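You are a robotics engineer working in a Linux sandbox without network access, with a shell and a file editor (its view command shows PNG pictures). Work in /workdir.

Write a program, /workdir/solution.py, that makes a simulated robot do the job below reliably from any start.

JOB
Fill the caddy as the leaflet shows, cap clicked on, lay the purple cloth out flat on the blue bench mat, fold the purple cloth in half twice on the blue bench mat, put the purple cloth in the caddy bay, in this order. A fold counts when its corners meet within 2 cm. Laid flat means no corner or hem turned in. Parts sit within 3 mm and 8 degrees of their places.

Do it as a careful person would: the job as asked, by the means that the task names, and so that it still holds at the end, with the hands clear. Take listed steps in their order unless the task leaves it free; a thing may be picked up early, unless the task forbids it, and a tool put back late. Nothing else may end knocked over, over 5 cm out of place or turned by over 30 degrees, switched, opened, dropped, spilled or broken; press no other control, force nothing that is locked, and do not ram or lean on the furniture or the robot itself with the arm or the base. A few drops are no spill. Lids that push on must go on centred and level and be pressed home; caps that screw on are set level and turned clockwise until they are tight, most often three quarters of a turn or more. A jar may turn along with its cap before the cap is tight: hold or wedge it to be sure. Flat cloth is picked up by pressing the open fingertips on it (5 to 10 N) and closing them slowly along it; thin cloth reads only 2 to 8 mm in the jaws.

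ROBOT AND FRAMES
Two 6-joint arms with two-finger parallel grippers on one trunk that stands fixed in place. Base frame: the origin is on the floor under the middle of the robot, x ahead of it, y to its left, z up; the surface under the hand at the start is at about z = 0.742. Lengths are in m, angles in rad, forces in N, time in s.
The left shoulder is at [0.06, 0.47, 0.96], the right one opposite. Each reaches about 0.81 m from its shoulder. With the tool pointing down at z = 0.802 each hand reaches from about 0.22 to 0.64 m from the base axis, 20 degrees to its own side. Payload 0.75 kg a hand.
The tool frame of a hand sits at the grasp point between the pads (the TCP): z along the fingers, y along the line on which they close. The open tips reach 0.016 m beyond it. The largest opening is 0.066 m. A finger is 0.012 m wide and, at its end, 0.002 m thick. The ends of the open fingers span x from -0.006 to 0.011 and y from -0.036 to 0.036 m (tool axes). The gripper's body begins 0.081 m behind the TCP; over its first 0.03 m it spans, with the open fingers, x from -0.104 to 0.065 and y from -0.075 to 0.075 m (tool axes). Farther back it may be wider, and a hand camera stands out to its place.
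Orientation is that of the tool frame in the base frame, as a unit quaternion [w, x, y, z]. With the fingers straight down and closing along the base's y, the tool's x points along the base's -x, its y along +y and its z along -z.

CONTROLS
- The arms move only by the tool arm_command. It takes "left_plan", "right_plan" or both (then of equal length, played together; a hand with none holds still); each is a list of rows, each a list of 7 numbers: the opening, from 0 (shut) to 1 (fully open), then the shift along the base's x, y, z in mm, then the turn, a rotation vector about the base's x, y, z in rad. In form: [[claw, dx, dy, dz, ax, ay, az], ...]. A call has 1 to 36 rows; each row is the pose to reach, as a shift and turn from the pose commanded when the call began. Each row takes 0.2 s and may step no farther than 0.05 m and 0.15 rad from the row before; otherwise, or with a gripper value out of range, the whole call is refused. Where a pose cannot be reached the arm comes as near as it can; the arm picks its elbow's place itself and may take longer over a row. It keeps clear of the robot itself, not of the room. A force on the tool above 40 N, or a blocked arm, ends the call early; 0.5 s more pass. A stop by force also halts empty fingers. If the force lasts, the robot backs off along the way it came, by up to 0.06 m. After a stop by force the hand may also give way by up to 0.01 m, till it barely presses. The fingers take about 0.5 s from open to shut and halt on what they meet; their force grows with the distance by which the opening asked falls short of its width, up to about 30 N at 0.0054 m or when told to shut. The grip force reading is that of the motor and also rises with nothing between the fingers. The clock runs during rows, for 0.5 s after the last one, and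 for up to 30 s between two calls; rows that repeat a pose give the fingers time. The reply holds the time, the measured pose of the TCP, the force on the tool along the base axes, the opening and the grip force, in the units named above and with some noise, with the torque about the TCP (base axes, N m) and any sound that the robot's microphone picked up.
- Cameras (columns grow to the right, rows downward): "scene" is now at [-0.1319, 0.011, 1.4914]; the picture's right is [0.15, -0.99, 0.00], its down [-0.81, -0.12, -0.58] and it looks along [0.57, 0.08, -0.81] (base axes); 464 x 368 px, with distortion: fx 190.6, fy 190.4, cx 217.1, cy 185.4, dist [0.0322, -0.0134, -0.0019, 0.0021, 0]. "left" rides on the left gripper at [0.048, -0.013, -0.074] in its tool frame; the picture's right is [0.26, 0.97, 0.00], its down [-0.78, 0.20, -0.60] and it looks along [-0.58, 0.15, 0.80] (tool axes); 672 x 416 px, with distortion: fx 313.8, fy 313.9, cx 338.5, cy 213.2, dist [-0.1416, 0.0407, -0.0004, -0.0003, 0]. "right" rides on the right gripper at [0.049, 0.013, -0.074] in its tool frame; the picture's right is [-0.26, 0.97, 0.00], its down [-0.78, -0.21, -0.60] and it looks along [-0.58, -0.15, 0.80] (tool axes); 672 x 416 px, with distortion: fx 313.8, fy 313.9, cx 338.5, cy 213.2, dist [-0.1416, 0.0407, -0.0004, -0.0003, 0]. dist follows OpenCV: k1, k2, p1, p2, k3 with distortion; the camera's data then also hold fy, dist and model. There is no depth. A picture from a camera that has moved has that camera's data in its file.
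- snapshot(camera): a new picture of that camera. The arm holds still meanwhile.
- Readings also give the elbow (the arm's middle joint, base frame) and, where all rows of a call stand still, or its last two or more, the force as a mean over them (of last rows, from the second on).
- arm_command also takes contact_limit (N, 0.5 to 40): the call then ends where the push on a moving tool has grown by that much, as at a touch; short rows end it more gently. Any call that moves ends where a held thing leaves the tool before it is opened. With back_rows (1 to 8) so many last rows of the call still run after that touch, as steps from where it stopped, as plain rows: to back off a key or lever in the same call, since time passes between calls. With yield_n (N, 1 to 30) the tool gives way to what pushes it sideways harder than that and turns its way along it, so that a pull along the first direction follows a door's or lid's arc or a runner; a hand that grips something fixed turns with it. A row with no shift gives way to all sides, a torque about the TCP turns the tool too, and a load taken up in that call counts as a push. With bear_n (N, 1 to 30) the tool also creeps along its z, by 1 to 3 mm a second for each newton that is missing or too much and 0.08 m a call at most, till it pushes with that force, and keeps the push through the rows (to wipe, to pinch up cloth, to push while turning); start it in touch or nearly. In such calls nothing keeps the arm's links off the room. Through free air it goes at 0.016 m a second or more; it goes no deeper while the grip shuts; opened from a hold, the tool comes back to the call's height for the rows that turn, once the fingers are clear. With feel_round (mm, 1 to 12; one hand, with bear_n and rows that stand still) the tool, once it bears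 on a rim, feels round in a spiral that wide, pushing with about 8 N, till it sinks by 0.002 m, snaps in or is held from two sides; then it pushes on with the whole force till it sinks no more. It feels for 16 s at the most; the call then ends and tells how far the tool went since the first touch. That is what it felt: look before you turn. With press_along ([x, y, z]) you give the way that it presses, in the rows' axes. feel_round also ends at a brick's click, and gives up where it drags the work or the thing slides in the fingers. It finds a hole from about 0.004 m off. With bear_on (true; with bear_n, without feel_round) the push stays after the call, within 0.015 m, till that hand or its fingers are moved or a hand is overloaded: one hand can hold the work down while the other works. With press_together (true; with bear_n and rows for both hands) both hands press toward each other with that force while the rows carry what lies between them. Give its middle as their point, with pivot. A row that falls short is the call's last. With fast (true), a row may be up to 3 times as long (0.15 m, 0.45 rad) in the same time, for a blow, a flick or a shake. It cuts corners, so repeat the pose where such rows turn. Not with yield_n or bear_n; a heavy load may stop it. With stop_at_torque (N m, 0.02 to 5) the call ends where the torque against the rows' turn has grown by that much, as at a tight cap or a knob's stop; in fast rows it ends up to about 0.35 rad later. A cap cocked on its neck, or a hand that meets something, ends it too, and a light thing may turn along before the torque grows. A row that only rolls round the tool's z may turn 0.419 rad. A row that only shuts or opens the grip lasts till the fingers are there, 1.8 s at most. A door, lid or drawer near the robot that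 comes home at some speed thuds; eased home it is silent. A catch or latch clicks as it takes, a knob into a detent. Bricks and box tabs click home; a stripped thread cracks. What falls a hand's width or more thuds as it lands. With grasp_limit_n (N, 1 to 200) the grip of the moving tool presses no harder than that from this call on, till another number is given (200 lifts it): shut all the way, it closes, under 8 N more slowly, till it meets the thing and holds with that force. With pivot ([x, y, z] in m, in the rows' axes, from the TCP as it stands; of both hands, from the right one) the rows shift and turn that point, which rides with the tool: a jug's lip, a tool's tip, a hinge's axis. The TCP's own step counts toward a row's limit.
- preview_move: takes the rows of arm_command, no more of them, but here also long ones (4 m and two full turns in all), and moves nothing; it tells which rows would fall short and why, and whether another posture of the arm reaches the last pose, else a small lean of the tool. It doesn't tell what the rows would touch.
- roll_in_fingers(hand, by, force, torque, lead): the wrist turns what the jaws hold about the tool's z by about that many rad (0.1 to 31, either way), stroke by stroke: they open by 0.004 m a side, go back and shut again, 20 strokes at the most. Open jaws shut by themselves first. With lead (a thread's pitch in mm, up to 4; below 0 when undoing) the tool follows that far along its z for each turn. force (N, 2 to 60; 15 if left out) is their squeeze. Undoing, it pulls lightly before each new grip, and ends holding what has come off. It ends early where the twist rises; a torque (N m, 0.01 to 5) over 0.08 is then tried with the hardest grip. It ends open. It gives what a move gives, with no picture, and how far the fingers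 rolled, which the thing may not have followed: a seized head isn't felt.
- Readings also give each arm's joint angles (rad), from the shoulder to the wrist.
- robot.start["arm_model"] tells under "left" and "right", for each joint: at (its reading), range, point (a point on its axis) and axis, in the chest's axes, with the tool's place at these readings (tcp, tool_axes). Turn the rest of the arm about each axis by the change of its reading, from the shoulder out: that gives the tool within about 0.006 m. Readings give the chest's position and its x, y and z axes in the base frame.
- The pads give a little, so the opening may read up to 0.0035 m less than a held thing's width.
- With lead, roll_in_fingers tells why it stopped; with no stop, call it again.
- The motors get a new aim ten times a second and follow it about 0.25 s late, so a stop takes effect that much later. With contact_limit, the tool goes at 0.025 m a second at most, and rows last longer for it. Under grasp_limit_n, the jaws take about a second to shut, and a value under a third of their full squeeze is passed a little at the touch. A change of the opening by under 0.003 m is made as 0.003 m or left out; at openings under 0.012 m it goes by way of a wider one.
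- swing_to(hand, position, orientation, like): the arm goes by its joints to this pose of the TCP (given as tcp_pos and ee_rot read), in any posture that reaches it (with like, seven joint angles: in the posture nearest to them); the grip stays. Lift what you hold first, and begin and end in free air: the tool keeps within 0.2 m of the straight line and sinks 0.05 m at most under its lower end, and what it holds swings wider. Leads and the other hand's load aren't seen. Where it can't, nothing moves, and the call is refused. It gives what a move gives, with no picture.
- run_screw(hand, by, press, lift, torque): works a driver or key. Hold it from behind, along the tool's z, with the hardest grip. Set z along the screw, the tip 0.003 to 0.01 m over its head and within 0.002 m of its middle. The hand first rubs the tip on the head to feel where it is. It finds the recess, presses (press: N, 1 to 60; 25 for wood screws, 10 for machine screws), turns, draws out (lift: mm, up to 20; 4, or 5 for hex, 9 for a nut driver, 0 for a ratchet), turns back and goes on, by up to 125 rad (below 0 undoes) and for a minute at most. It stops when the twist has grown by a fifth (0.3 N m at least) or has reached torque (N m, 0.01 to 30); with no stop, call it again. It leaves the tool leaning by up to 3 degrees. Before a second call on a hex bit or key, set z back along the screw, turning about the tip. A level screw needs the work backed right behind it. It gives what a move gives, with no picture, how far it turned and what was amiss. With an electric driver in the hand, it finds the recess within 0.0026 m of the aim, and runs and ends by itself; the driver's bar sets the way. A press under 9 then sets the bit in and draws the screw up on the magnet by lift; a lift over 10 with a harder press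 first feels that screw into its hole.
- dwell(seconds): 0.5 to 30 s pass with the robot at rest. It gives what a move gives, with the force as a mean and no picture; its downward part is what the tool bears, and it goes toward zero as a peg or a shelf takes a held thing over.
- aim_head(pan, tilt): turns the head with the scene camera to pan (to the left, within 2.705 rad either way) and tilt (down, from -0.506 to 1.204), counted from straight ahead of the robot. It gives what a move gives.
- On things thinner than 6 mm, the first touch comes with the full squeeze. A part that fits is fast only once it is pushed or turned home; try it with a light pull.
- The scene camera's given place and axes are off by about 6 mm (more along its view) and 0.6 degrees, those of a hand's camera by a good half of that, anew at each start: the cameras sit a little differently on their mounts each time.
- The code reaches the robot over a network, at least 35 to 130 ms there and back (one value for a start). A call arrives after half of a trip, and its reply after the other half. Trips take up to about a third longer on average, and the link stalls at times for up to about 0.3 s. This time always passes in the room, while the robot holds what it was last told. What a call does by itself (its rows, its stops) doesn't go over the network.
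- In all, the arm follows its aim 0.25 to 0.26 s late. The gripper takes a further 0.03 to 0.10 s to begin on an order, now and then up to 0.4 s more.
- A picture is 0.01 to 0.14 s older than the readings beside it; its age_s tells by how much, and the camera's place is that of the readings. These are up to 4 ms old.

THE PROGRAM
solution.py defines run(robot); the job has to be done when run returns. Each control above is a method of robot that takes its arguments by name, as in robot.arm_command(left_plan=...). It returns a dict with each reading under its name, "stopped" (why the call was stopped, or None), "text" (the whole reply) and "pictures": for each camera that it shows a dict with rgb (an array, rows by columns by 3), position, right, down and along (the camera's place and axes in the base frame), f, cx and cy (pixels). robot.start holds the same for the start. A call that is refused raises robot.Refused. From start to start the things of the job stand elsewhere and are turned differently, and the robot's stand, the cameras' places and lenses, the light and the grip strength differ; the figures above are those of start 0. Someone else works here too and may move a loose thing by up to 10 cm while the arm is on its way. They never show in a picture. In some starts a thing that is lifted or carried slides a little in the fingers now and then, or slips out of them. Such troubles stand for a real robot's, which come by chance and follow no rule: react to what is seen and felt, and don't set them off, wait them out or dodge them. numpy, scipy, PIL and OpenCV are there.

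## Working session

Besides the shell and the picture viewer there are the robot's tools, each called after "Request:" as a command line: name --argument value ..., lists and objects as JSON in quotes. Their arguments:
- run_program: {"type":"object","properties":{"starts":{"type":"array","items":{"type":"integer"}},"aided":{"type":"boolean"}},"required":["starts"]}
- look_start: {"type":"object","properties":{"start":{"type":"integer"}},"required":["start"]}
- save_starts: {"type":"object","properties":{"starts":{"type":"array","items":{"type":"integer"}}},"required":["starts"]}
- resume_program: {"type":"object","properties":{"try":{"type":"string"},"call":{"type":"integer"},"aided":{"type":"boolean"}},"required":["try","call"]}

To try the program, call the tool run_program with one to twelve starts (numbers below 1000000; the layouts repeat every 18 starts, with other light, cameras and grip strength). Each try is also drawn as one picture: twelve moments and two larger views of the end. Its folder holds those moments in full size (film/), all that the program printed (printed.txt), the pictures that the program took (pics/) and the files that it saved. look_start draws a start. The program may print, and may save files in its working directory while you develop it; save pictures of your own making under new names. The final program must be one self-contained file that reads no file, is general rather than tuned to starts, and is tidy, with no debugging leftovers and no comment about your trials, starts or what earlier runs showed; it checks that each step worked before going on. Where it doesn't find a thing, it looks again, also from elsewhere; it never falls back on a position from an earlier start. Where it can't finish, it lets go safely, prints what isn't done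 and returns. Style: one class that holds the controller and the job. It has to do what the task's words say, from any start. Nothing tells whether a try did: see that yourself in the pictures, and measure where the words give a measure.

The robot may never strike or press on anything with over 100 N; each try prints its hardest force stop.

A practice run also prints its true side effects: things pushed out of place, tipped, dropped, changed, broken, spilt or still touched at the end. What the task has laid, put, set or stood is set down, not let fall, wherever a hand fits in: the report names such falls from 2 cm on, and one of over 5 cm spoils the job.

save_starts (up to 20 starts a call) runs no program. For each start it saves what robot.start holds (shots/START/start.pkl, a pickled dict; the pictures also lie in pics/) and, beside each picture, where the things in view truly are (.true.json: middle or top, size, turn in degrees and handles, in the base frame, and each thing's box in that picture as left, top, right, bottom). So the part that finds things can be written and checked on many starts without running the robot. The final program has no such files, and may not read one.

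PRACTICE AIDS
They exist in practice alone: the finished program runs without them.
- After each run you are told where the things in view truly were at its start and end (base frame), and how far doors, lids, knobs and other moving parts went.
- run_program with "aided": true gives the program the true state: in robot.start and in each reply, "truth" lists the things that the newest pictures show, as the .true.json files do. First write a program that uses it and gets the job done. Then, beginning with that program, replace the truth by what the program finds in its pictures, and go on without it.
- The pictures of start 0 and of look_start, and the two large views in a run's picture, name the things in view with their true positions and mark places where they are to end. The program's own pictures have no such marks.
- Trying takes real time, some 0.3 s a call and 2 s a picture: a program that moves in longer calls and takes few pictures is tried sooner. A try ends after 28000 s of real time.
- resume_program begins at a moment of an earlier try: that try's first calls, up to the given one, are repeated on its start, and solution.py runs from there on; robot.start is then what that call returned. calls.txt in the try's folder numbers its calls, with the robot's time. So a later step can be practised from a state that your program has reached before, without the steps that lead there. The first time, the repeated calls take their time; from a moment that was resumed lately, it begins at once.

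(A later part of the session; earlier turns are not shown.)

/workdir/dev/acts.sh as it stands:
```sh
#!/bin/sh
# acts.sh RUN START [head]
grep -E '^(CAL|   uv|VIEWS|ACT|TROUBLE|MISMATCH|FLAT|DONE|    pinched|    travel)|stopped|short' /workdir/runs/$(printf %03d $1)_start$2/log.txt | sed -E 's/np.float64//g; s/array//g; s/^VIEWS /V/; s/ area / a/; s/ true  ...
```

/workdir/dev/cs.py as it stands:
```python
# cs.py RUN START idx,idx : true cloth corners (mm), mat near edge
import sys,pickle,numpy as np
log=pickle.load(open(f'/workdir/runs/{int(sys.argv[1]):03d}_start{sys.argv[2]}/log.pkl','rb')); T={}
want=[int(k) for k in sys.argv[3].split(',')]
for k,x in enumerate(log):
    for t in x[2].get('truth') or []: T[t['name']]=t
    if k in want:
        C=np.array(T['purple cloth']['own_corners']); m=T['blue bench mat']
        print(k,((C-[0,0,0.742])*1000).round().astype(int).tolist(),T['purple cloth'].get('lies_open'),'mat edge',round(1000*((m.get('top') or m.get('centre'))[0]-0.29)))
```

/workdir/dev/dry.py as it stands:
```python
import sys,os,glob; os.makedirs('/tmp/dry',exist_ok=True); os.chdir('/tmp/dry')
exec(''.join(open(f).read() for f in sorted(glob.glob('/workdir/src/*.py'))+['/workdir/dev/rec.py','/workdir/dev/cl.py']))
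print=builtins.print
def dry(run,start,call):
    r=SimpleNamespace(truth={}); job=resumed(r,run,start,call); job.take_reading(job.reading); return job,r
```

```bash
cd /workdir; for s in 19 23 29 35 2; do echo "== $s"; sh dev/acts.sh 87 $s 99 90 | tail -n +2; done
```

```text
== 19
V25,27 a0.22 t0.24|DRAG [(2, 3)]|p [0.0027]
V42,44 a0.35 t0.36|HANG False 0.52 [(2, 3), (3, 6)]|spare 0.08|p [0.0027, 0.0027]
V62,64 a0.91 t0.86|FLAT? [297 269 289 274.] [5.1 2.8 4.6 3.6]|HANG True 1.43 [(0, 2), (1, 1)]|p scoop 0.0019|p scoop 0.0022
V98,100 a0.82 t0.81|SMOOTH
V110,112 a0.85 t0.85|HANG True 0.16 [(2, 4), (3, 4)]|spare 0.08|p scoop 0.001|#131 HL|p scoop 0.0015
V148,150 a0.98 t0.96|FLAT? [284 295 304 288.] [ 1.7  5.8  6.7 10.2]|SMOOTH|
== 23
V25,27 a0.27 t0.29|DRAG [(2, 8)]|p [0.0028]
V43,45 a0.36 t0.38|HANG False 0.54 [(2, 6), (3, 4)]|spare 0.03|p [0.0024, 0.0024]
V64,66 a0.92 t0.93|FLAT? [304 277 287 274.] [ 1.3  1.1 13.5  4.9]|HANG True 1.03 [(0, 3), (1, 11)]|p scoop 0.0024|p scoop 0.0024
V104,106 a0.83 t0.83|HANG True 0.36 [(2, 11), (3, 4)]|spare 0.03|#117 HL|p scoop 0.0|T:the scoop took no cloth
V123,125 a0.83 t0.83|HANG False 0.13 [(0, 6), (1, 29)]|spare 0.03|#133 HL|p [0.002, 0.0028]
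V144,146 a0.68 t0.68|HANG False 0.73 [(3, 6), (2, 18)]|spare 0.03|#155 HL|p [0.0024, 0.0024]|
== 29
V25,27 a0.29 t0.3|DRAG [(2, 10)]|p [0.0025]|#40 left hand out of reach, approached as far as the arm can: row 1 (row 1: joint 2 at its
V42,44 a0.46 t0.47|HANG False 0.39 [(2, 23), (3, 7)]|spare 0.03|p [0.0029, 0.0032]
V62,64 a0.86 t0.84|HANG True 1.53 [(0, 8), (1, 5)]|p scoop 0.0019|p scoop 0.0019
V104,106 a1.0 t0.99|FLAT? [297 295 295 297.] [2.5 7.1 8.7 8.2]|DONE flat 106 [[-3, 4], [-13, 1], [-12, -6], [0, -2]] [1 1 1 4.]|slide 0.0 [40, 16]|slide -1.8 [38, 36]|p [0.0025, 0.0025]|MISMATCH half 0.301 0.135 [5, 14, 285, 289, 296, 300] z [1, 1, 3, 1]|p scoop 0.004|stayed 0.0 0.72 [[-1, 14, 4], [1, 10, -2]]|MISMATCH released [4, 4, 22, 22, 26, 26] z [2, 19, 22, 1]|   uv [(-3, 12, 2), (-16, 11, 19), (-19, 11, 22), (-5, 16, 1)]|MISMATCH stroked [2, 4, 19, 20, 20, 21] z [2, 19, 20, 1]|   uv [(-3, 12, 2), (-10, 9, 19), (-12, 10, 20), (-5, 16, 1)]
V150,152 a0.26 t0.26|p scoop 0.0036|MISMATCH scooped [2, 6, 17, 18, 20, 20] z [2, 16, 18, 1]|MISMATCH laid [13, 14, 19, 23, 29, 31] z [5, 20, 15, 5]|   uv [(45, 79, 5), (33, 79, 20), (43, 71, 15), (16, 83, 5)]
V173,175 a0.26 t0.26|MISMATCH stowed [13, 14, 19, 23, 29, 31] z [5, 20, 16, 5]|   uv [(45, 80, 5), (33, 80, 20), (43, 72, 16), (16, 83, 5)]|
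== 35
V25,27 a0.25 t0.27|DRAG [(2, 4)]|p [0.0025]
V42,44 a0.4 t0.4|HANG False 0.28 [(2, 23), (3, 2)]|spare 0.08|#53 HL|p [0.0022, 0.0025]
V64,66 a0.88 t0.86|HANG True 1.55 [(0, 4), (1, 2)]|p scoop 0.0025|p scoop 0.0014
V100,102 a0.89 t0.88|HANG True 0.29 [(2, 3), (3, 16)]|spare 0.08|p scoop 0.002|p scoop 0.0|T:the scoop took no cloth
V134,136 a0.87 t0.87|HANG False 0.12 [(2, 4), (3, 16)]|spare 0.08|p [0.0028, 0.0025]
V155,157 a0.88 t0.85|HANG True 0.95 [(0, 4), (1, 1)]|#168 HL|p scoop 0.0022|p scoop 0.0017|
== 2
V25,27 a0.25 t0.26|DRAG [(2, 2)]|p [0.0026]|#40 left hand out of reach, approached as far as the arm can: row 5 (row 5: joint 2 at its
V42,44 a0.47 t0.48|HANG False 0.60 [(2, 3), (3, 4)]|spare 0.08|p [0.0026, 0.0024]
V62,64 a0.92 t0.9|FLAT? [302 274 289 276.] [1.3 1.1 3.5 2.4]|HANG True 1.45 [(0, 1), (1, 2)]|p scoop 0.0022|p scoop 0.0018
V103,105 a0.99 t0.99|FLAT? [297 287 296 299.] [1.2 1.2 7.4 5.9]|DONE flat 105 [[2, -3], [1, -1], [-8, -13], [3, -6]] [ 1 14  1  1.]|slide 0.0 [40, 15]|slide -1.4 [38, 35]|p [0.0026, 0.0024]|MISMATCH half 0.302 0.134 [5, 18, 285, 289, 300, 304] z [1, 13, 2, 1]|p scoop 0.0024|stayed 0.0 0.91 [[2, 13, 2], [0, 2, 18]]|MISMATCH released [6, 12, 15, 16, 17, 17] z [1, 8, 13, 1]|   uv [(-5, 0, 1), (-1, 15, 8), (-14, 5, 13), (-5, 6, 1)]|MISMATCH stroked [6, 11, 14, 15, 16, 17] z [1, 7, 13, 1]|   uv [(-5, 0, 1), (-1, 15, 7), (-13, 5, 13), (-5, 6, 1)]
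V152,154 a0.26 t0.26|p scoop 0.0033|MISMATCH scooped [8, 9, 9, 12, 15, 18] z [2, 3, 9, 1]|MISMATCH laid [8, 13, 15, 22, 27, 32] z [5, 6, 14, 5]|   uv [(58, 68, 5), (59, 60, 6), (49, 67, 14), (33, 78, 5)]
V174,176 a0.27 t0.27|MISMATCH stowed [9, 13, 15, 23, 27, 33] z [5, 7, 15, 5]|   uv [(58, 71, 5), (60, 62, 7), (50, 69, 15), (33, 80, 5)]|
```

```bash
cd /workdir; python3 dev/ortho.py 5 87:19:62,64 87:19:98,100 87:23:64,66 87:23:104,106 87:35:64,66 87:35:100,102 87:29:104,106 87:2:103,105 87:29:173,175 87:2:174,176; cd dev; for s in 19 23 35 29 2; do k=$(grep -m1 dwell ../runs/087_start$s/log.txt | awk '{print substr($1,2)}'); k=$(grep dwell ../runs/087_start$s/log.txt | sed -n 2p | awk '{print substr($1,2)}'); python3 cs.py 87 $s $k,$((k+1)),$((k+2)) | cut -d' ' -f1-14; done
```

```text
91 [[565, 141, 291], [563, -145, 295], [577, -165, 38], [556, 126, 25]] 0.11
92 [[281, 146, 52], [282, -150, 54], [430, -166, 2], [455, 124, 1]] 0.59
93 [[248, 146, 39], [248, -150, 41], [430, -166, 2], [455, 124, 1]] 0.7
97 [[632, 67, 294], [633, -214, 273], [651, -228, 46], [628, 62, 32]] 0.11
98 [[345, 73, 49], [332, -220, 42], [497, -241, 1], [534, 49, 1]] 0.66
99 [[310, 74, 34], [297, -221, 29], [497, -241, 1], [534, 49, 1]] 0.75
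93 [[577, 121, 300], [578, -160, 301], [577, -150, 9], [572, 144, 43]] 0.13
94 [[300, 126, 61], [303, -170, 62], [527, -146, 1], [449, 136, 1]] 0.72
95 [[267, 126, 47], [268, -171, 49], [527, -146, 1], [449, 136, 1]] 0.82
97 [[636, 134, 289], [631, -142, 291], [646, -154, 26], [645, 139, 28]] 0.12
98 [[348, 142, 50], [347, -143, 55], [558, -150, 1], [550, 141, 4]] 0.75
99 [[315, 142, 35], [313, -143, 42], [558, -150, 1], [550, 141, 4]] 0.83
96 [[572, 145, 289], [565, -126, 305], [551, -151, 27], [572, 145, 22]] 0.15
97 [[285, 153, 50], [293, -134, 65], [494, -151, 1], [494, 144, 1]] 0.76
98 [[251, 153, 37], [259, -134, 52], [494, -151, 1], [494, 144, 1]] 0.84
```

View /workdir/pics/a.png

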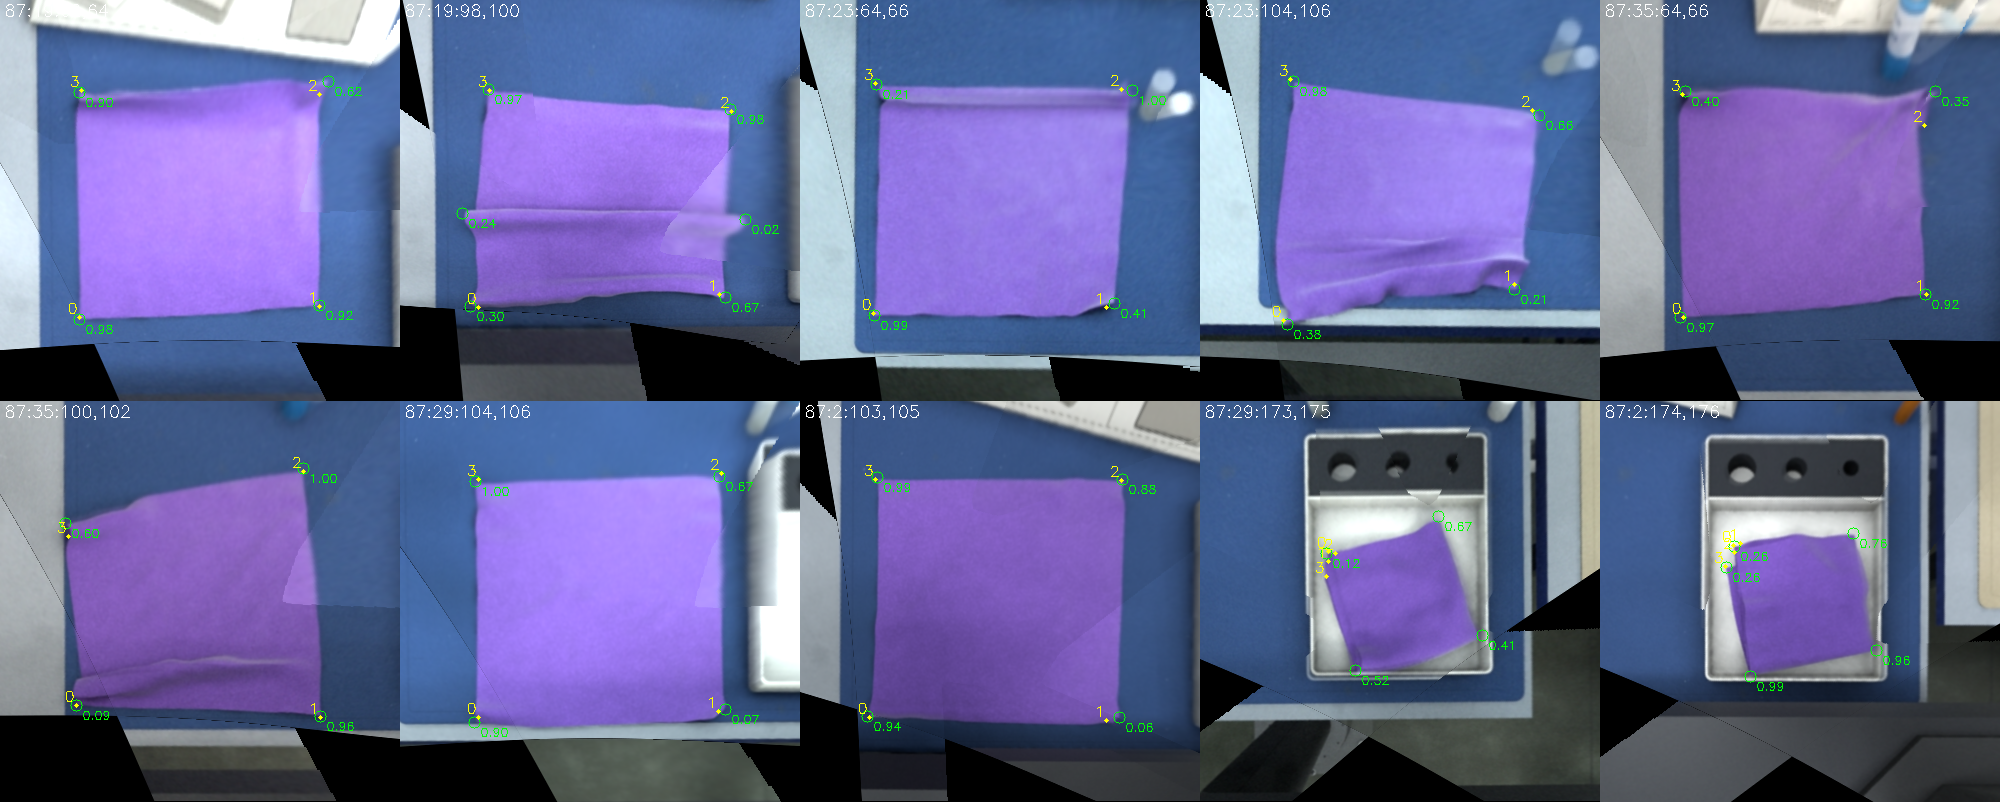

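```bash
cd /workdir; wc -l src/*.py; cat src/40_robot.py
```

```text
  254 src/10_geom.py
  265 src/20_vision.py
  101 src/30_cloth_vision.py
  330 src/40_robot.py
  181 src/50_parts.py
  215 src/60_cloth.py
  162 src/70_spread.py
  132 src/80_fold.py
   29 src/85_stow.py
 1669 total

class CaddyJob:
    """The controller of both arms, and the job."""

    # ------------------------------------------------------------ state and readings

    def __init__(self, robot):
        self.robot = robot
        self.reading = robot.start
        self.arms = {side: self.make_arm(side) for side in SIDES}
        self.slots = {"left": slice(0, 15), "right": slice(15, 30), "mat": slice(30, 33), "caddy": slice(33, 36)}
        self.belief = np.zeros(36)
        self.doubt = None
        self.leaflet = None
        self.parts, self.seated = {}, []
        self.held = None
        self.cloth, self.spent = None, []

    def make_arm(self, side):
        start = self.robot.start
        model, chest = start["arm_model"][side], np.array(start["chest position"])
        arm = SimpleNamespace(
            home=np.array(model["at"])[JOINTS], points=np.array(model["point"])[JOINTS] + chest,
            axes=unit(np.array(model["axis"])[JOINTS]), limits=np.array(model["range"])[JOINTS],
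            home_pose=frame(model["tcp"] + chest, Rotation.from_matrix(np.transpose(model["tool_axes"])).as_matrix()),
            grip=1.0, flip=0, first_picture=start["pictures"][side])
        arm.angles, arm.command = arm.home.copy(), arm.home.copy()
        arm.given_mount = arm.mount = np.linalg.inv(arm.home_pose) @ self.camera_pose(start["pictures"][side])
        return arm

    @staticmethod
    def camera_pose(picture):
        axes = np.c_[picture["right"], picture["down"], picture["along"]]
        return frame(picture["position"], Rotation.from_matrix(axes).as_matrix())

    def take_reading(self, reply):
        self.reading = reply
        for side, arm in self.arms.items():
            angles = np.array(reply[side + "_joint angles"])[JOINTS]
            pose, jacobian = chain(arm, angles)
            arm.angles = angles + np.linalg.pinv(jacobian[:3]) @ (reply[side + "_tcp_pos"] - pose[:3, 3])

    def tool(self, side):
        """Where the tool truly is."""
        return bent_chain(self.arms[side], self.arms[side].angles, self.belief[self.slots[side]])[0]

    def gap(self, side):
        return self.reading[side + "_finger_gap"]

    def landmark(self, name):
        return flat_frame(self.belief[self.slots[name]])

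    # ------------------------------------------------------------ motion

    def angles_for(self, side, pose, guess=None):
        arm = self.arms[side]
        return joint_angles(arm, pose, arm.angles if guess is None else guess, self.belief[self.slots[side]])

    def send(self, commands, grips=None, **options):
        """Play joint commands as rows; False if the arm stopped or fell short."""
        rows = {side: np.array([self.arms[side].command, *path]) for side, path in commands.items()}
        strides = np.max([[np.linalg.norm(difference(*(chain(self.arms[side], end)[0] for end in ends)).reshape(2, 3),
                                          axis=1) / (0.046, 0.135) for ends in zip(path, path[1:])]
                          for side, path in rows.items()], (0, 2))
        times = np.concatenate([np.linspace(row, row + 1, int(stride) + 2)[1:] for row, stride in enumerate(strides)])
        for first in range(0, len(times), 36):
            plans = {}
            for side, path in rows.items():
                arm, plan = self.arms[side], plans.setdefault(side + "_plan", [])
                origin = chain(arm, arm.command)[0]
                openings = np.broadcast_to((grips or {}).get(side, arm.grip), len(strides))
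                for time in times[first:first + 36]:
                    arm.command = np.array([np.interp(time, range(len(path)), joint) for joint in path.T])
                    arm.grip = float(openings[int(np.ceil(time)) - 1])
                    change = difference(origin, chain(arm, arm.command)[0])
                    plan.append([arm.grip, *(change[:3] * 1000).tolist(), *change[3:].tolist()])
            self.take_reading(self.robot.arm_command(**plans, **options))
            if self.reading["stopped"] or "short" in self.reading["text"]:
                for side in commands:
                    self.arms[side].command = self.arms[side].angles.copy()
                return False
        return True

    def move(self, paths, step=0.04, grips=None, free=True, **options):
        """Take the tools through true poses, leading each joint by its friction's dead band."""
        paths = {side: [self.tool(side), *path] for side, path in paths.items()}
        changes = {side: np.array([difference(*ends) for ends in zip(path, path[1:])]) for side, path in paths.items()}
        lengths = np.max([np.linalg.norm(change.reshape(-1, 2, 3), axis=2) / (step, 0.12)
                          for change in changes.values()], (0, 2))
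        times = np.concatenate([np.linspace(leg, leg + 1, int(length) + 2)[1:] for leg, length in enumerate(lengths)])
        last = times[-1] - (times[-2] if len(times) > 1 else 0.0)
        times = np.r_[times[:-1], times[-1] - last * np.array([0.4, 0.12, 0.0])]
        commands, leads = {}, {}
        for side, path in paths.items():
            arm, commands[side] = self.arms[side], []
            angles = anchor = arm.angles
            lead = np.clip(arm.command - angles, -DEAD_BAND, DEAD_BAND)
            for time in times:
                leg = int(np.ceil(time)) - 1
                angles = self.angles_for(side, nudge(path[leg], changes[side][leg] * (time - leg)), angles)[0]
                moved = np.abs(angles - anchor) > 0.001
                lead, anchor = np.where(moved, np.sign(angles - anchor) * DEAD_BAND, lead), np.where(moved, angles, anchor)
                commands[side].append(angles + lead)
            leads[side] = lead
        done = self.send(commands, grips, **options)
        for side in paths if done and free else ():
            self.arms[side].command = self.arms[side].angles + leads[side]
        return done

    def go(self, side, *poses, grip=None, **options):
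        return self.move({side: poses}, grips=None if grip is None else {side: grip}, **options)

    def set_grip(self, side, grip, **options):
        return self.send({side: [self.arms[side].command]}, {side: grip}, **options)

    def trim(self, side, point, goal):
        """Bring a point that rides with the tool over a goal, by the waist and the wrist, whose friction is least."""
        arm, joints = self.arms[side], [0, 4]
        for _ in range(5):
            spot, rates = slopes(lambda angles: carry(bent_chain(arm, angles, self.belief[self.slots[side]])[0], point),
                                 arm.angles)
            if np.linalg.norm((goal - spot)[:2]) < 0.0004:
                break
            change = np.linalg.solve(rates[:2, joints], (goal - spot)[:2])
            command, before = arm.command.copy(), arm.angles
            slack = (command - before)[joints] * np.sign(change)
            command[joints] += change + np.sign(change) * np.maximum(0.6 * DEAD_BAND[joints] - slack, 0) * (np.abs(change) > 0.0007)
            self.send({side: [command]})
            moved = np.abs(arm.angles - before) > 0.0006
            arm.command = np.where(moved, arm.angles + np.sign(arm.angles - before) * DEAD_BAND, arm.command)
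            print('      trim',((goal-spot)[:2]*1000).round(1),(change*1000).round(1),((arm.angles-before)*1000).round(1))

    def obstacles(self, *skipped, arm=None):
        """The things on the bench, and an arm if asked, as a tree of points."""
        points = [carry(self.leaflet, leaflet_points())]
        if arm:
            tool, hand = self.tool(arm), hand_points(self.gap(arm))
            wrist, ball = carry(tool, (0, 0, -HAND)), 0.04 * unit(lattice((-1, -1, -1), *2 * np.eye(3), spacing=0.7))
            bones = [lattice(wrist, end - wrist, spacing=0.03) for end in (self.reading[arm + "_elbow"], carry(tool, (0, 0, -0.13)))]
            points += [carry(tool, hand), (np.vstack(bones)[:, None] + ball).reshape(-1, 3)]
        points += [] if "caddy" in skipped else [carry(self.landmark("caddy"), caddy_points())]
        points += [carry(pose, part_points(name)) for name, pose in self.parts.items() if name not in skipped]
        return cKDTree(np.vstack(points))

    @staticmethod
    def clearance(obstacles, points, poses, spacing=0.012):
        """How near points that ride with the tool come to the obstacles on the way through these poses."""
        way = [poses[0]]
        for start, end in zip(poses, poses[1:]):
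            change = difference(start, end)
            count = int((np.linalg.norm(change[:3]) + 0.15 * np.linalg.norm(change[3:])) / spacing) + 1
            way += [nudge(start, change * (index + 1) / count) for index in range(count)]
        placed = np.array([carry(pose, points) for pose in way])
        from_trunk = np.maximum(placed[..., 0] - TRUNK_FRONT, placed[..., 2] - TRUNK_TOP).min() - 0.012
        from_bench = placed[..., 2].min() - BENCH + 0.012
        return min(obstacles.query(placed, distance_upper_bound=0.03)[0].min(), from_trunk, from_bench, 0.03)

    def reaches(self, side, *poses):
        """Whether the arm goes through these poses well within its joints' range."""
        angles = np.array([posture(self.arms[side], pose) for pose in poses])
        return bool(np.all((angles > EASY_RANGE[0]) & (angles < EASY_RANGE[1])) and np.all(np.abs(np.diff(angles[:, 5])) < 3))

    def heading(self, side, point):
        """The direction in which an arm points when it reaches for a point."""
        return heading_of(np.asarray(point)[:2] - self.arms[side].points[0][:2])

    def travel(self, side, goal, grip=None):
        """Go to a pose by the shortest of several ways that keeps the hand and its load clear of the things."""
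        start, obstacles = self.tool(side), self.obstacles(*self.held[:1] if self.held else (), arm=OTHER[side])
        points = hand_points(max(self.gap(side), (grip or 0) * OPENING))
        if self.held:
            points = np.vstack([points, carry(self.held[1], part_points(self.held[0]))])
        wanted = min(0.025, *(self.clearance(obstacles, points, [end]) - 0.002 for end in (start, goal)))
        best = (-np.inf, None)
        for height, retreat in ((0, 0), (0.88, 0), (0.94, 0), (0.94, 0.06), (1.0, 0.06), (1.0, 0.14), (1.1, 0.14)):
            stops = [shifted(end, UP * max(height - end[2, 3], 0) - retreat * bearing(self.heading(side, end[:3, 3])))
                     for end in (start, goal) if height]
            if all(self.reaches(side, pose) for pose in stops):
                way = self.by_joints(side, [start, *stops, goal])
                best = max(best, (self.clearance(obstacles, points, [start, *way], 0.02), way), key=lambda option: option[0])
            if best[0] >= wanted:
                break
        if best[0]<wanted: print('    travel',len(best[1]),round(best[0],3),round(wanted,3))
        self.go(side, *best[1], grip=grip, step=0.045)
        if np.linalg.norm((self.tool(side) - goal)[:3, 3]) > 0.03:
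            raise Trouble(f"the {side} arm was stopped on its way")

    def by_joints(self, side, stops):
        """The poses that a tool passes while the joints turn evenly from each stop to the next."""
        arm, way = self.arms[side], []
        for start, end in zip(stops, stops[1:]):
            first, last = posture(arm, start), posture(arm, end)
            count = int(max(np.linalg.norm((end - start)[:3, 3]) / 0.036, np.linalg.norm(last - first) / 0.13)) + 1
            way += [chain(arm, angles)[0] for angles in np.linspace(first, last, count + 1)[1:-1]] + [end]
        return way

    def park(self, side):
        """Take a hand out of the other's way and out of the pictures."""
        if np.linalg.norm((self.tool(side) - PARKED[side])[:3, 3]) > 0.03:
            self.travel(side, PARKED[side])

    # ------------------------------------------------------------ looking

    def snapshot(self, camera):
        picture = self.robot.snapshot(camera=camera)["pictures"][camera]
        return self.make_view(camera, picture)

    def make_view(self, camera, picture):
        rgb = cv2.GaussianBlur(picture["rgb"].astype(np.float32), (0, 0), 0.7)
        view = SimpleNamespace(camera=camera, rgb=rgb, maps=colour_maps(rgb), pose=self.camera_pose(picture),
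                               focal=np.array([picture["f"], picture.get("fy", picture["f"])]),
                               centre=np.array([picture["cx"], picture["cy"]]),
                               distortion=picture.get("dist", np.zeros(5)), clear=np.ones(rgb.shape[:2], np.float32))
        if camera in SIDES:
            view.angles, view.gap = self.arms[camera].angles, self.gap(camera)
        return view

    def fit_mount(self, side, views):
        """Find how the camera sits on its hand from the outline of the open fingers."""
        arm, edges = self.arms[side], finger_edges(views[0].gap)
        brightest = SimpleNamespace(**vars(views[0]))
        brightest.rgb = np.max([view.rgb for view in views], 0)
        brightest.maps = colour_maps(brightest.rgb)

        def mount(change):
            return arm.given_mount @ nudge(np.eye(4), change)
        fit = fit_edges(brightest, lambda change: outline_pixels(brightest, edges, np.eye(4), mount(change)),
                        edges.colours, np.diag([0.003, 0.003, 0.007, 0.005, 0.005, 0.005]) ** 2, 0.5)
        arm.mount = mount(fit.found)
        return fit

    def register(self, view):
        """Correct a hand picture's pose, and the belief about arm, mat and caddy, by the edges it shows."""
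        side, arm = view.camera, self.arms[view.camera]
        view.clear = view.past_fingers = finger_mask(view, arm.mount, view.gap, 4)
        view.pose = bent_chain(arm, view.angles, self.belief[self.slots[side]])[0] @ arm.mount
        view.clear = hide(view, carry(self.leaflet, leaflet_points()[::7]), 6).clear
        if self.held:
            view.clear = hide(view, carry(self.tool(side) @ self.held[1], part_points(self.held[0])), 8).clear

        def tool_at(errors):
            return bent_chain(arm, view.angles, errors)[0]
        errors = self.belief[self.slots[side]]
        tool = tool_at(errors)
        link = np.zeros((12, 36))
        link[:6, self.slots[side]] = slopes(lambda values: difference(tool, tool_at(values)), errors)[1]
        link[6:, 30:] = np.eye(6)
        spread = link @ self.doubt @ link.T + np.diag(np.r_[POSE_NOISE, np.zeros(6)] ** 2)
        mat = mat_edges()
        caddy = caddy_edges(carry(np.linalg.inv(self.landmark("caddy")) @ tool, arm.mount[:3, 3]))

        def place(change):
            camera, places = nudge(tool, change[:6]) @ arm.mount, self.belief[30:] + change[6:]
            return np.concatenate([outline_pixels(view, mat, flat_frame(places[:3]), camera),
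                                   outline_pixels(view, caddy, flat_frame(places[3:]), camera)], 1)
        fit = fit_edges(view, place, np.r_[mat.colours, caddy.colours], spread)
        gain = self.doubt @ link.T @ np.linalg.inv(spread)
        self.belief = self.belief + gain @ fit.found
        self.doubt = self.doubt - gain @ (spread - fit.spread) @ gain.T
        view.tool = nudge(tool, fit.found[:6])
        view.pose, view.clear = view.tool @ arm.mount, view.past_fingers
        return fit

    def look(self, side):
        view = self.snapshot(side)
        fit = self.register(view)
        print('    look',(fit.found*1000).round(1),int(fit.heed.sum()),fit.in_view.sum())
        return view

    @staticmethod
    def find_landmark(view, name):
        """Where the mat, the caddy or the leaflet stands in the head's picture, and how well it fits there."""
        if name == "mat":
            half, reach, height = MAT_HALF, 12, 0.0
            patches = [(-half, half, {"mat": 3, "any": -1})]
        elif name == "caddy":
            (x, y), reach, height = CADDY_HALF, 40, RIM_HEIGHT
            patches = [((-x, -y), (FOAM_NEAR, y), {"light": 1, "mat": -2}),
                       ((FOAM_NEAR, -y), (x, y), {"dark": 2, "light": -1, "mat": -2}),
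                       ((-x - 0.02, -y - 0.02), (x + 0.02, y + 0.02), {"mat": 1})]
        else:
            y, reach, height = LEAFLET_HALF, 28, 0.0
            patches = [((0, -y), (0.1, y), {"light": 1, "mat": -3}), ((-0.04, -y), (0, y), {"mat": 2}),
                       ((0, -y - 0.04), (0.06, y + 0.04), {"mat": 1})]
        place = best_placement(view, patches, np.radians(np.arange(-reach, reach + 1, 4)), BENCH + height)
        eye = carry(np.linalg.inv(flat_frame(place)), view.pose[:3, 3])
        edges = {"mat": mat_edges(), "caddy": caddy_edges(eye), "leaflet": leaflet_edges()}[name]
        fit = fit_edges(view, lambda change: outline_pixels(view, edges, flat_frame(place + change)),
                        edges.colours, np.diag([0.012, 0.012, 0.03]) ** 2)
        return place + fit.found, fit.heed.mean()

    def calibrate(self, side, poses):
        """Take pictures from these poses and learn how the arm truly stands, in the order that explains them best."""
        views = []
        for pose in poses:
            self.travel(side, pose, grip=1.0)
            views.append(self.snapshot(side))
        self.fit_mount(side, views)
        belief, doubt = self.belief, self.doubt

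        def learn(first, start):
            self.belief, self.doubt = start, doubt
            return sum(self.register(view).heed.sum() for view in views[first:] + views[:first]), first, self.belief
        tries = [learn(first, belief) for first in range(len(views))]
        print('CAL',side,[round(t[0]) for t in tries],round(learn(*max(tries, key=lambda attempt: attempt[:2])[1:])[0]))
        return views

    def survey(self):
        """Find the bench's things and learn how the right arm truly stands."""
        self.move({side: [shifted(PARKED[side], UP * 0.04)] for side in SIDES})
        scene = self.snapshot("scene")
        caddy, leaflet = self.find_landmark(scene, "caddy")[0], self.find_landmark(scene, "leaflet")[0]
        self.leaflet = flat_frame(leaflet)
        bare = hide(scene, lattice((TRUNK_FRONT + 0.01, -0.6, TRUNK_TOP), (-0.1, 0, 0), (0, 1.2, 0), spacing=0.1))
        bare = hide(hide(bare, carry(self.leaflet, leaflet_points())), carry(flat_frame(caddy), caddy_points()))
        self.belief[30:] = np.r_[self.find_landmark(bare, "mat")[0], caddy]
        self.doubt = np.diag(np.r_[ARM_ERRORS, ARM_ERRORS, [0.004, 0.004, 0.015] * 2] ** 2)
        for axis in (30, 31):
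            self.doubt[np.ix_([axis, axis + 3], [axis, axis + 3])] += 0.010 ** 2
        self.doubt[30, 30] += 0.008 ** 2
        views = self.calibrate("right", self.lookouts())
        self.leaflet = self.landmark("caddy") @ np.linalg.inv(flat_frame(caddy)) @ self.leaflet
        self.find_parts(views, PROFILES)

    def lookouts(self):
        """Poses from which the right hand sees the caddy and the mat around it."""
        x, y = self.belief[33:35]
        return [tool_pose((x + ahead, y + aside, height), heading, lean) for ahead, aside, height, heading, lean in
                ((-0.02, -0.10, 1.0, 0.7, 0.05), (0.06, -0.07, 1.0, 0.0, 0.45), (0.0, 0.03, 0.96, -0.4, -0.1),
                 (0.03, 0.13, 1.0, 0.2, 0.4), (0.0, 0.18, 1.0, 0.6, 0.05))]
```

```bash
cd /workdir; cat src/50_parts.py; cat dev/e5.py; cat dev/mk.sh
```

```text
    # ------------------------------------------------------------ the caddy's parts

    def free_feet(self):
        """The places on the mat where a part can be."""
        feet = carry(self.landmark("mat"), lattice((*-MAT_HALF, 0), (2 * MAT_HALF[0], 0, 0), (0, 2 * MAT_HALF[1], 0), spacing=0.003))
        on_caddy = np.abs(carry(np.linalg.inv(self.landmark("caddy")), feet)[:, :2]) < CADDY_HALF + 0.005
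        on_leaflet = np.abs(carry(np.linalg.inv(self.leaflet), feet)[:, :2] - (LEAFLET_FOOT / 2, 0)) < (LEAFLET_FOOT / 2, LEAFLET_HALF)
        return feet[~on_caddy.all(1) & ~on_leaflet.all(1)]

    def find_parts(self, views, names):
        """Note where the pictures show these parts; returns the names of those found."""
        feet, found = self.free_feet(), []
        for name in [name for name in self.parts if name not in names] + [name for name in PROFILES if name in names]:
            if name in names:
                _, heights, colours = profile_of(name)
                key = next((colour for colour in colours if colour != "light"), "light")
                hints = sum(sample(view.maps[key] * view.clear, project(view, feet + UP * share * heights[-1]))
                            for view in views for share in (0.05, 0.3, 0.6, 0.9))
                likely = feet[hints > 0.5]
                scores = part_likeness(views, name, likely, np.tile(UP, (len(likely), 1)))
                print('    find',name,scores.max(initial=0).round(2),likely[scores.argmax()] if len(likely) else None)
                if scores.max(initial=0) < 0.55:
                    continue
                self.parts[name] = frame(likely[scores.argmax()])
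                found.append(name)
            views = [hide(view, carry(self.parts[name], part_points(name))) for view in views]
        return found

    def seat(self, name):
        """Where a part belongs."""
        if name == "cap":
            return self.parts["bottle"] @ frame(UP * CAP_SEAT)
        return self.landmark("caddy") @ frame((*SOCKETS[name][:2], FLOOR_HEIGHT))

    def plan_grasp(self, name):
        """The handiest grasp of a standing part that leaves the hand room, and the opening for it."""
        radii, heights, _ = profile_of(name)
        gap = 2 * np.interp(GRIP_HEIGHTS[name], heights, radii) + 0.026
        obstacles, points, point = self.obstacles(name), hand_points(gap), carry(self.parts[name], UP * GRIP_HEIGHTS[name])
        options = [(abs(lean - 0.15) + 0.5 * abs(swing), swing, lean)
                   for swing in np.arange(-1.5, 1.6, 0.25) for lean in np.arange(0.0, 1.0, 0.15)]
        best = (0.003, None)
        for _, swing, lean in sorted(options):
            grasp = tool_pose(point, self.heading("right", point) + swing, lean)
            way = [grasp @ frame(-UP * STAND_OFF), grasp, shifted(grasp, UP * 0.045)]
            room = self.clearance(obstacles, points, way)
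            if room > best[0] and self.reaches("right", *way):
                best = room + 0.001, grasp
                if room > 0.011:
                    break
        if best[1] is None:
            raise Trouble(f"no room to grasp the {name}")
        print('    grasp',name,round(best[0],3),round(swing,2),round(lean,2))
        return best[1], gap / OPENING

    def sight(self, name, view):
        """Correct a standing part's place by a near picture; False if it is not where it was."""
        fit = fit_part(view, name, self.parts[name], (0.005, 0.005, 0.001, 0.004, 0.004))
        likeness = part_likeness([view], name, fit.pose[None, :3, 3], fit.pose[None, :3, 2])[0]
        print('    sight',name,(fit.found*1000).round(1),round(fit.support,2),round(likeness,2))
        if fit.support < 0.3 or likeness < 0.4:
            return False
        self.parts[name] = frame((self.tool(view.camera) @ np.linalg.inv(view.tool) @ fit.pose)[:3, 3])
        return True

    def search(self, name):
        """Look over the mat again for a part."""
        views = []
        self.parts.pop(name, None)
        for pose in self.lookouts():
            self.travel("right", pose, grip=1.0)
            views.append(self.look("right"))
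        self.find_parts(views, [part for part in PROFILES if part not in self.seated])
        if name not in self.parts:
            raise Trouble(f"the {name} is not to be seen")

    def pick(self, name):
        """Take a standing part and lift it off the mat."""
        for _ in range(6):
            if name not in self.parts:
                self.search(name)
            grasp, opening = self.plan_grasp(name)
            planned = self.parts[name][:3, 3]
            self.travel("right", grasp @ frame(-UP * STAND_OFF), grip=opening)
            view = self.look("right")
            if not self.sight(name, view):
                if not self.find_parts([view], [name]):
                    self.search(name)
                continue
            shift = self.parts[name][:3, 3] - planned
            if np.linalg.norm(shift) > 0.012:
                continue
            grasp = shifted(grasp, shift)
            self.go("right", grasp @ frame(-UP * STAND_OFF * 0.7), grasp, step=0.015)
            if self.sight(name, self.look("right")):
                self.trim("right", np.zeros(3), self.parts[name][:3, 3])
                self.set_grip("right", 0.0)
                if self.gap("right") > opening * OPENING - 0.032:
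                    self.held = name, np.linalg.inv(self.tool("right")) @ self.parts[name]
                    self.go("right", shifted(self.tool("right"), UP * 0.045), step=0.015)
                    return
                self.set_grip("right", opening)
            self.go("right", self.tool("right") @ frame(-UP * STAND_OFF), step=0.02)
        raise Trouble(f"could not take the {name}")

    def sight_held(self, view):
        """Correct how the held part sits in the fingers."""
        name, in_hand = self.held
        across = carry(frame(axes=in_hand[:3, :3].T), (0, 1, 0))
        in_hand = in_hand @ frame(axes=turn(UP * np.arctan2(-across[0], across[1]))) @ frame(UP * 0)
        fit = fit_part(view, name, view.tool @ in_hand, (0.003, 0.001, 0.003, 0.015, 0.04))
        print('    held',name,(fit.found*1000).round(1),round(fit.support,2),fit.in_view.sum())
        self.held = name, np.linalg.inv(view.tool) @ fit.pose

    def pose_to_hold(self, foot, heading):
        """The tool's pose, at a heading, that holds the part upright with its foot at a point."""
        in_hand = self.held[1]
        up = in_hand[:3, 2]
        across = unit(np.array([0, 1, 0]) - up[1] * up)
        return frame(foot, turn(UP * heading)) @ np.linalg.inv(frame(in_hand[:3, 3], np.c_[np.cross(across, up), across, up]))

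    def plan_fitting(self, name, seat, lift):
        """The heading at which the hand has most room to put the held part on its seat."""
        obstacles, points = self.obstacles(name, "bottle" if name == "cap" else name), hand_points(self.gap("right") + 0.012)
        natural, best = self.heading("right", seat), (-np.inf, None)
        for swing in sorted(np.arange(-1.5, 1.6, 0.25), key=abs):
            way = [self.pose_to_hold(seat + UP * height, natural + swing) for height in (lift + 0.02, 0)]
            room = self.clearance(obstacles, points, way)
            if room > best[0] and self.reaches("right", *way):
                best = room + 0.001, natural + swing
                if room > 0.011:
                    break
        if best[1] is None:
            raise Trouble(f"the place of the {name} is out of reach")
        print('    fitting',name,round(best[0],3),round(swing,2))
        return best[1]

    def foot(self):
        """Where the held part's foot is."""
        return (self.tool("right") @ self.held[1])[:3, 3]

    def aim(self, name):
        """Look at the held part and its seat; returns the seat's point as the arm's readings place it."""
        view = self.look("right")
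        self.sight_held(view)
        if name == "cap":
            self.sight("bottle", hide(view, carry(view.tool @ self.held[1], part_points("cap")), 4))
            return self.seat(name)[:3, 3]
        return (self.tool("right") @ np.linalg.inv(view.tool) @ self.seat(name))[:3, 3]

    def fit_in(self, name):
        """Put the held part into its socket, or the cap onto the bottle."""
        seat = self.seat(name)[:3, 3]
        mouth = 0.0125 if name == "cap" else FOAM_HEIGHT - FLOOR_HEIGHT
        heading = self.plan_fitting(name, seat, mouth)
        self.travel("right", self.pose_to_hold(seat + UP * (mouth + 0.035), heading))
        for height in (0.016, 0.004):
            seat = self.aim(name)
            self.go("right", self.pose_to_hold(seat + UP * (mouth + height), heading), step=0.008)
            print('    off',((self.foot()-seat-UP*mouth)*1000).round(1))
        seat = self.aim(name)
        self.trim("right", self.held[1][:3, 3], seat)
        print('    trimmed',((self.foot()-seat-UP*mouth)*1000).round(1))
        self.go("right", shifted(self.tool("right"), (seat + UP * (mouth - 0.008) - self.foot()) * UP), step=0.004, free=False)
        print('    entered',((self.foot()-seat-UP*mouth)*1000).round(1))
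        if self.foot()[2] > seat[2] + mouth - 0.003:
            self.send({"right": [self.arms["right"].command] * 2}, bear_n=8, feel_round=4, press_along=[0, 0, -1])
            print('    felt',((self.foot()-seat-UP*mouth)*1000).round(1))
        self.go("right", shifted(self.tool("right"), seat - UP * 0.004 - self.foot()), step=0.008, free=False)
        print('    down',((self.foot()-seat)*1000).round(1))
        if name == "cap":
            self.send({"right": [self.arms["right"].command] * 10}, bear_n=20, press_along=[0, 0, -1])
            print('    pressed',((self.foot()-seat)*1000).round(1))
            self.go("right", self.tool("right"), free=False)
        self.aim(name)
        self.parts[name], self.held = frame(self.foot()), None
        self.seated.append(name)
        self.set_grip("right", (self.gap("right") + 0.014) / OPENING)
        self.go("right", shifted(self.tool("right"), UP * 0.07), step=0.02)
        self.sight(name, self.look("right"))
def main(r):
    job=CaddyJob(r); r.job=job
    job.survey(); print((job.belief*1000).round(1))
    for n in ('bottle','cap','tube','brush'):
        print(n); job.pick(n); job.fit_in(n)
    job.travel('right',job.lookouts()[0]); job.look('right')
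#!/bin/sh
cd /workdir; cat src/*.py dev/rec.py dev/cl.py dev/$1.py > solution.py; python3 -m py_compile solution.py && echo built
```

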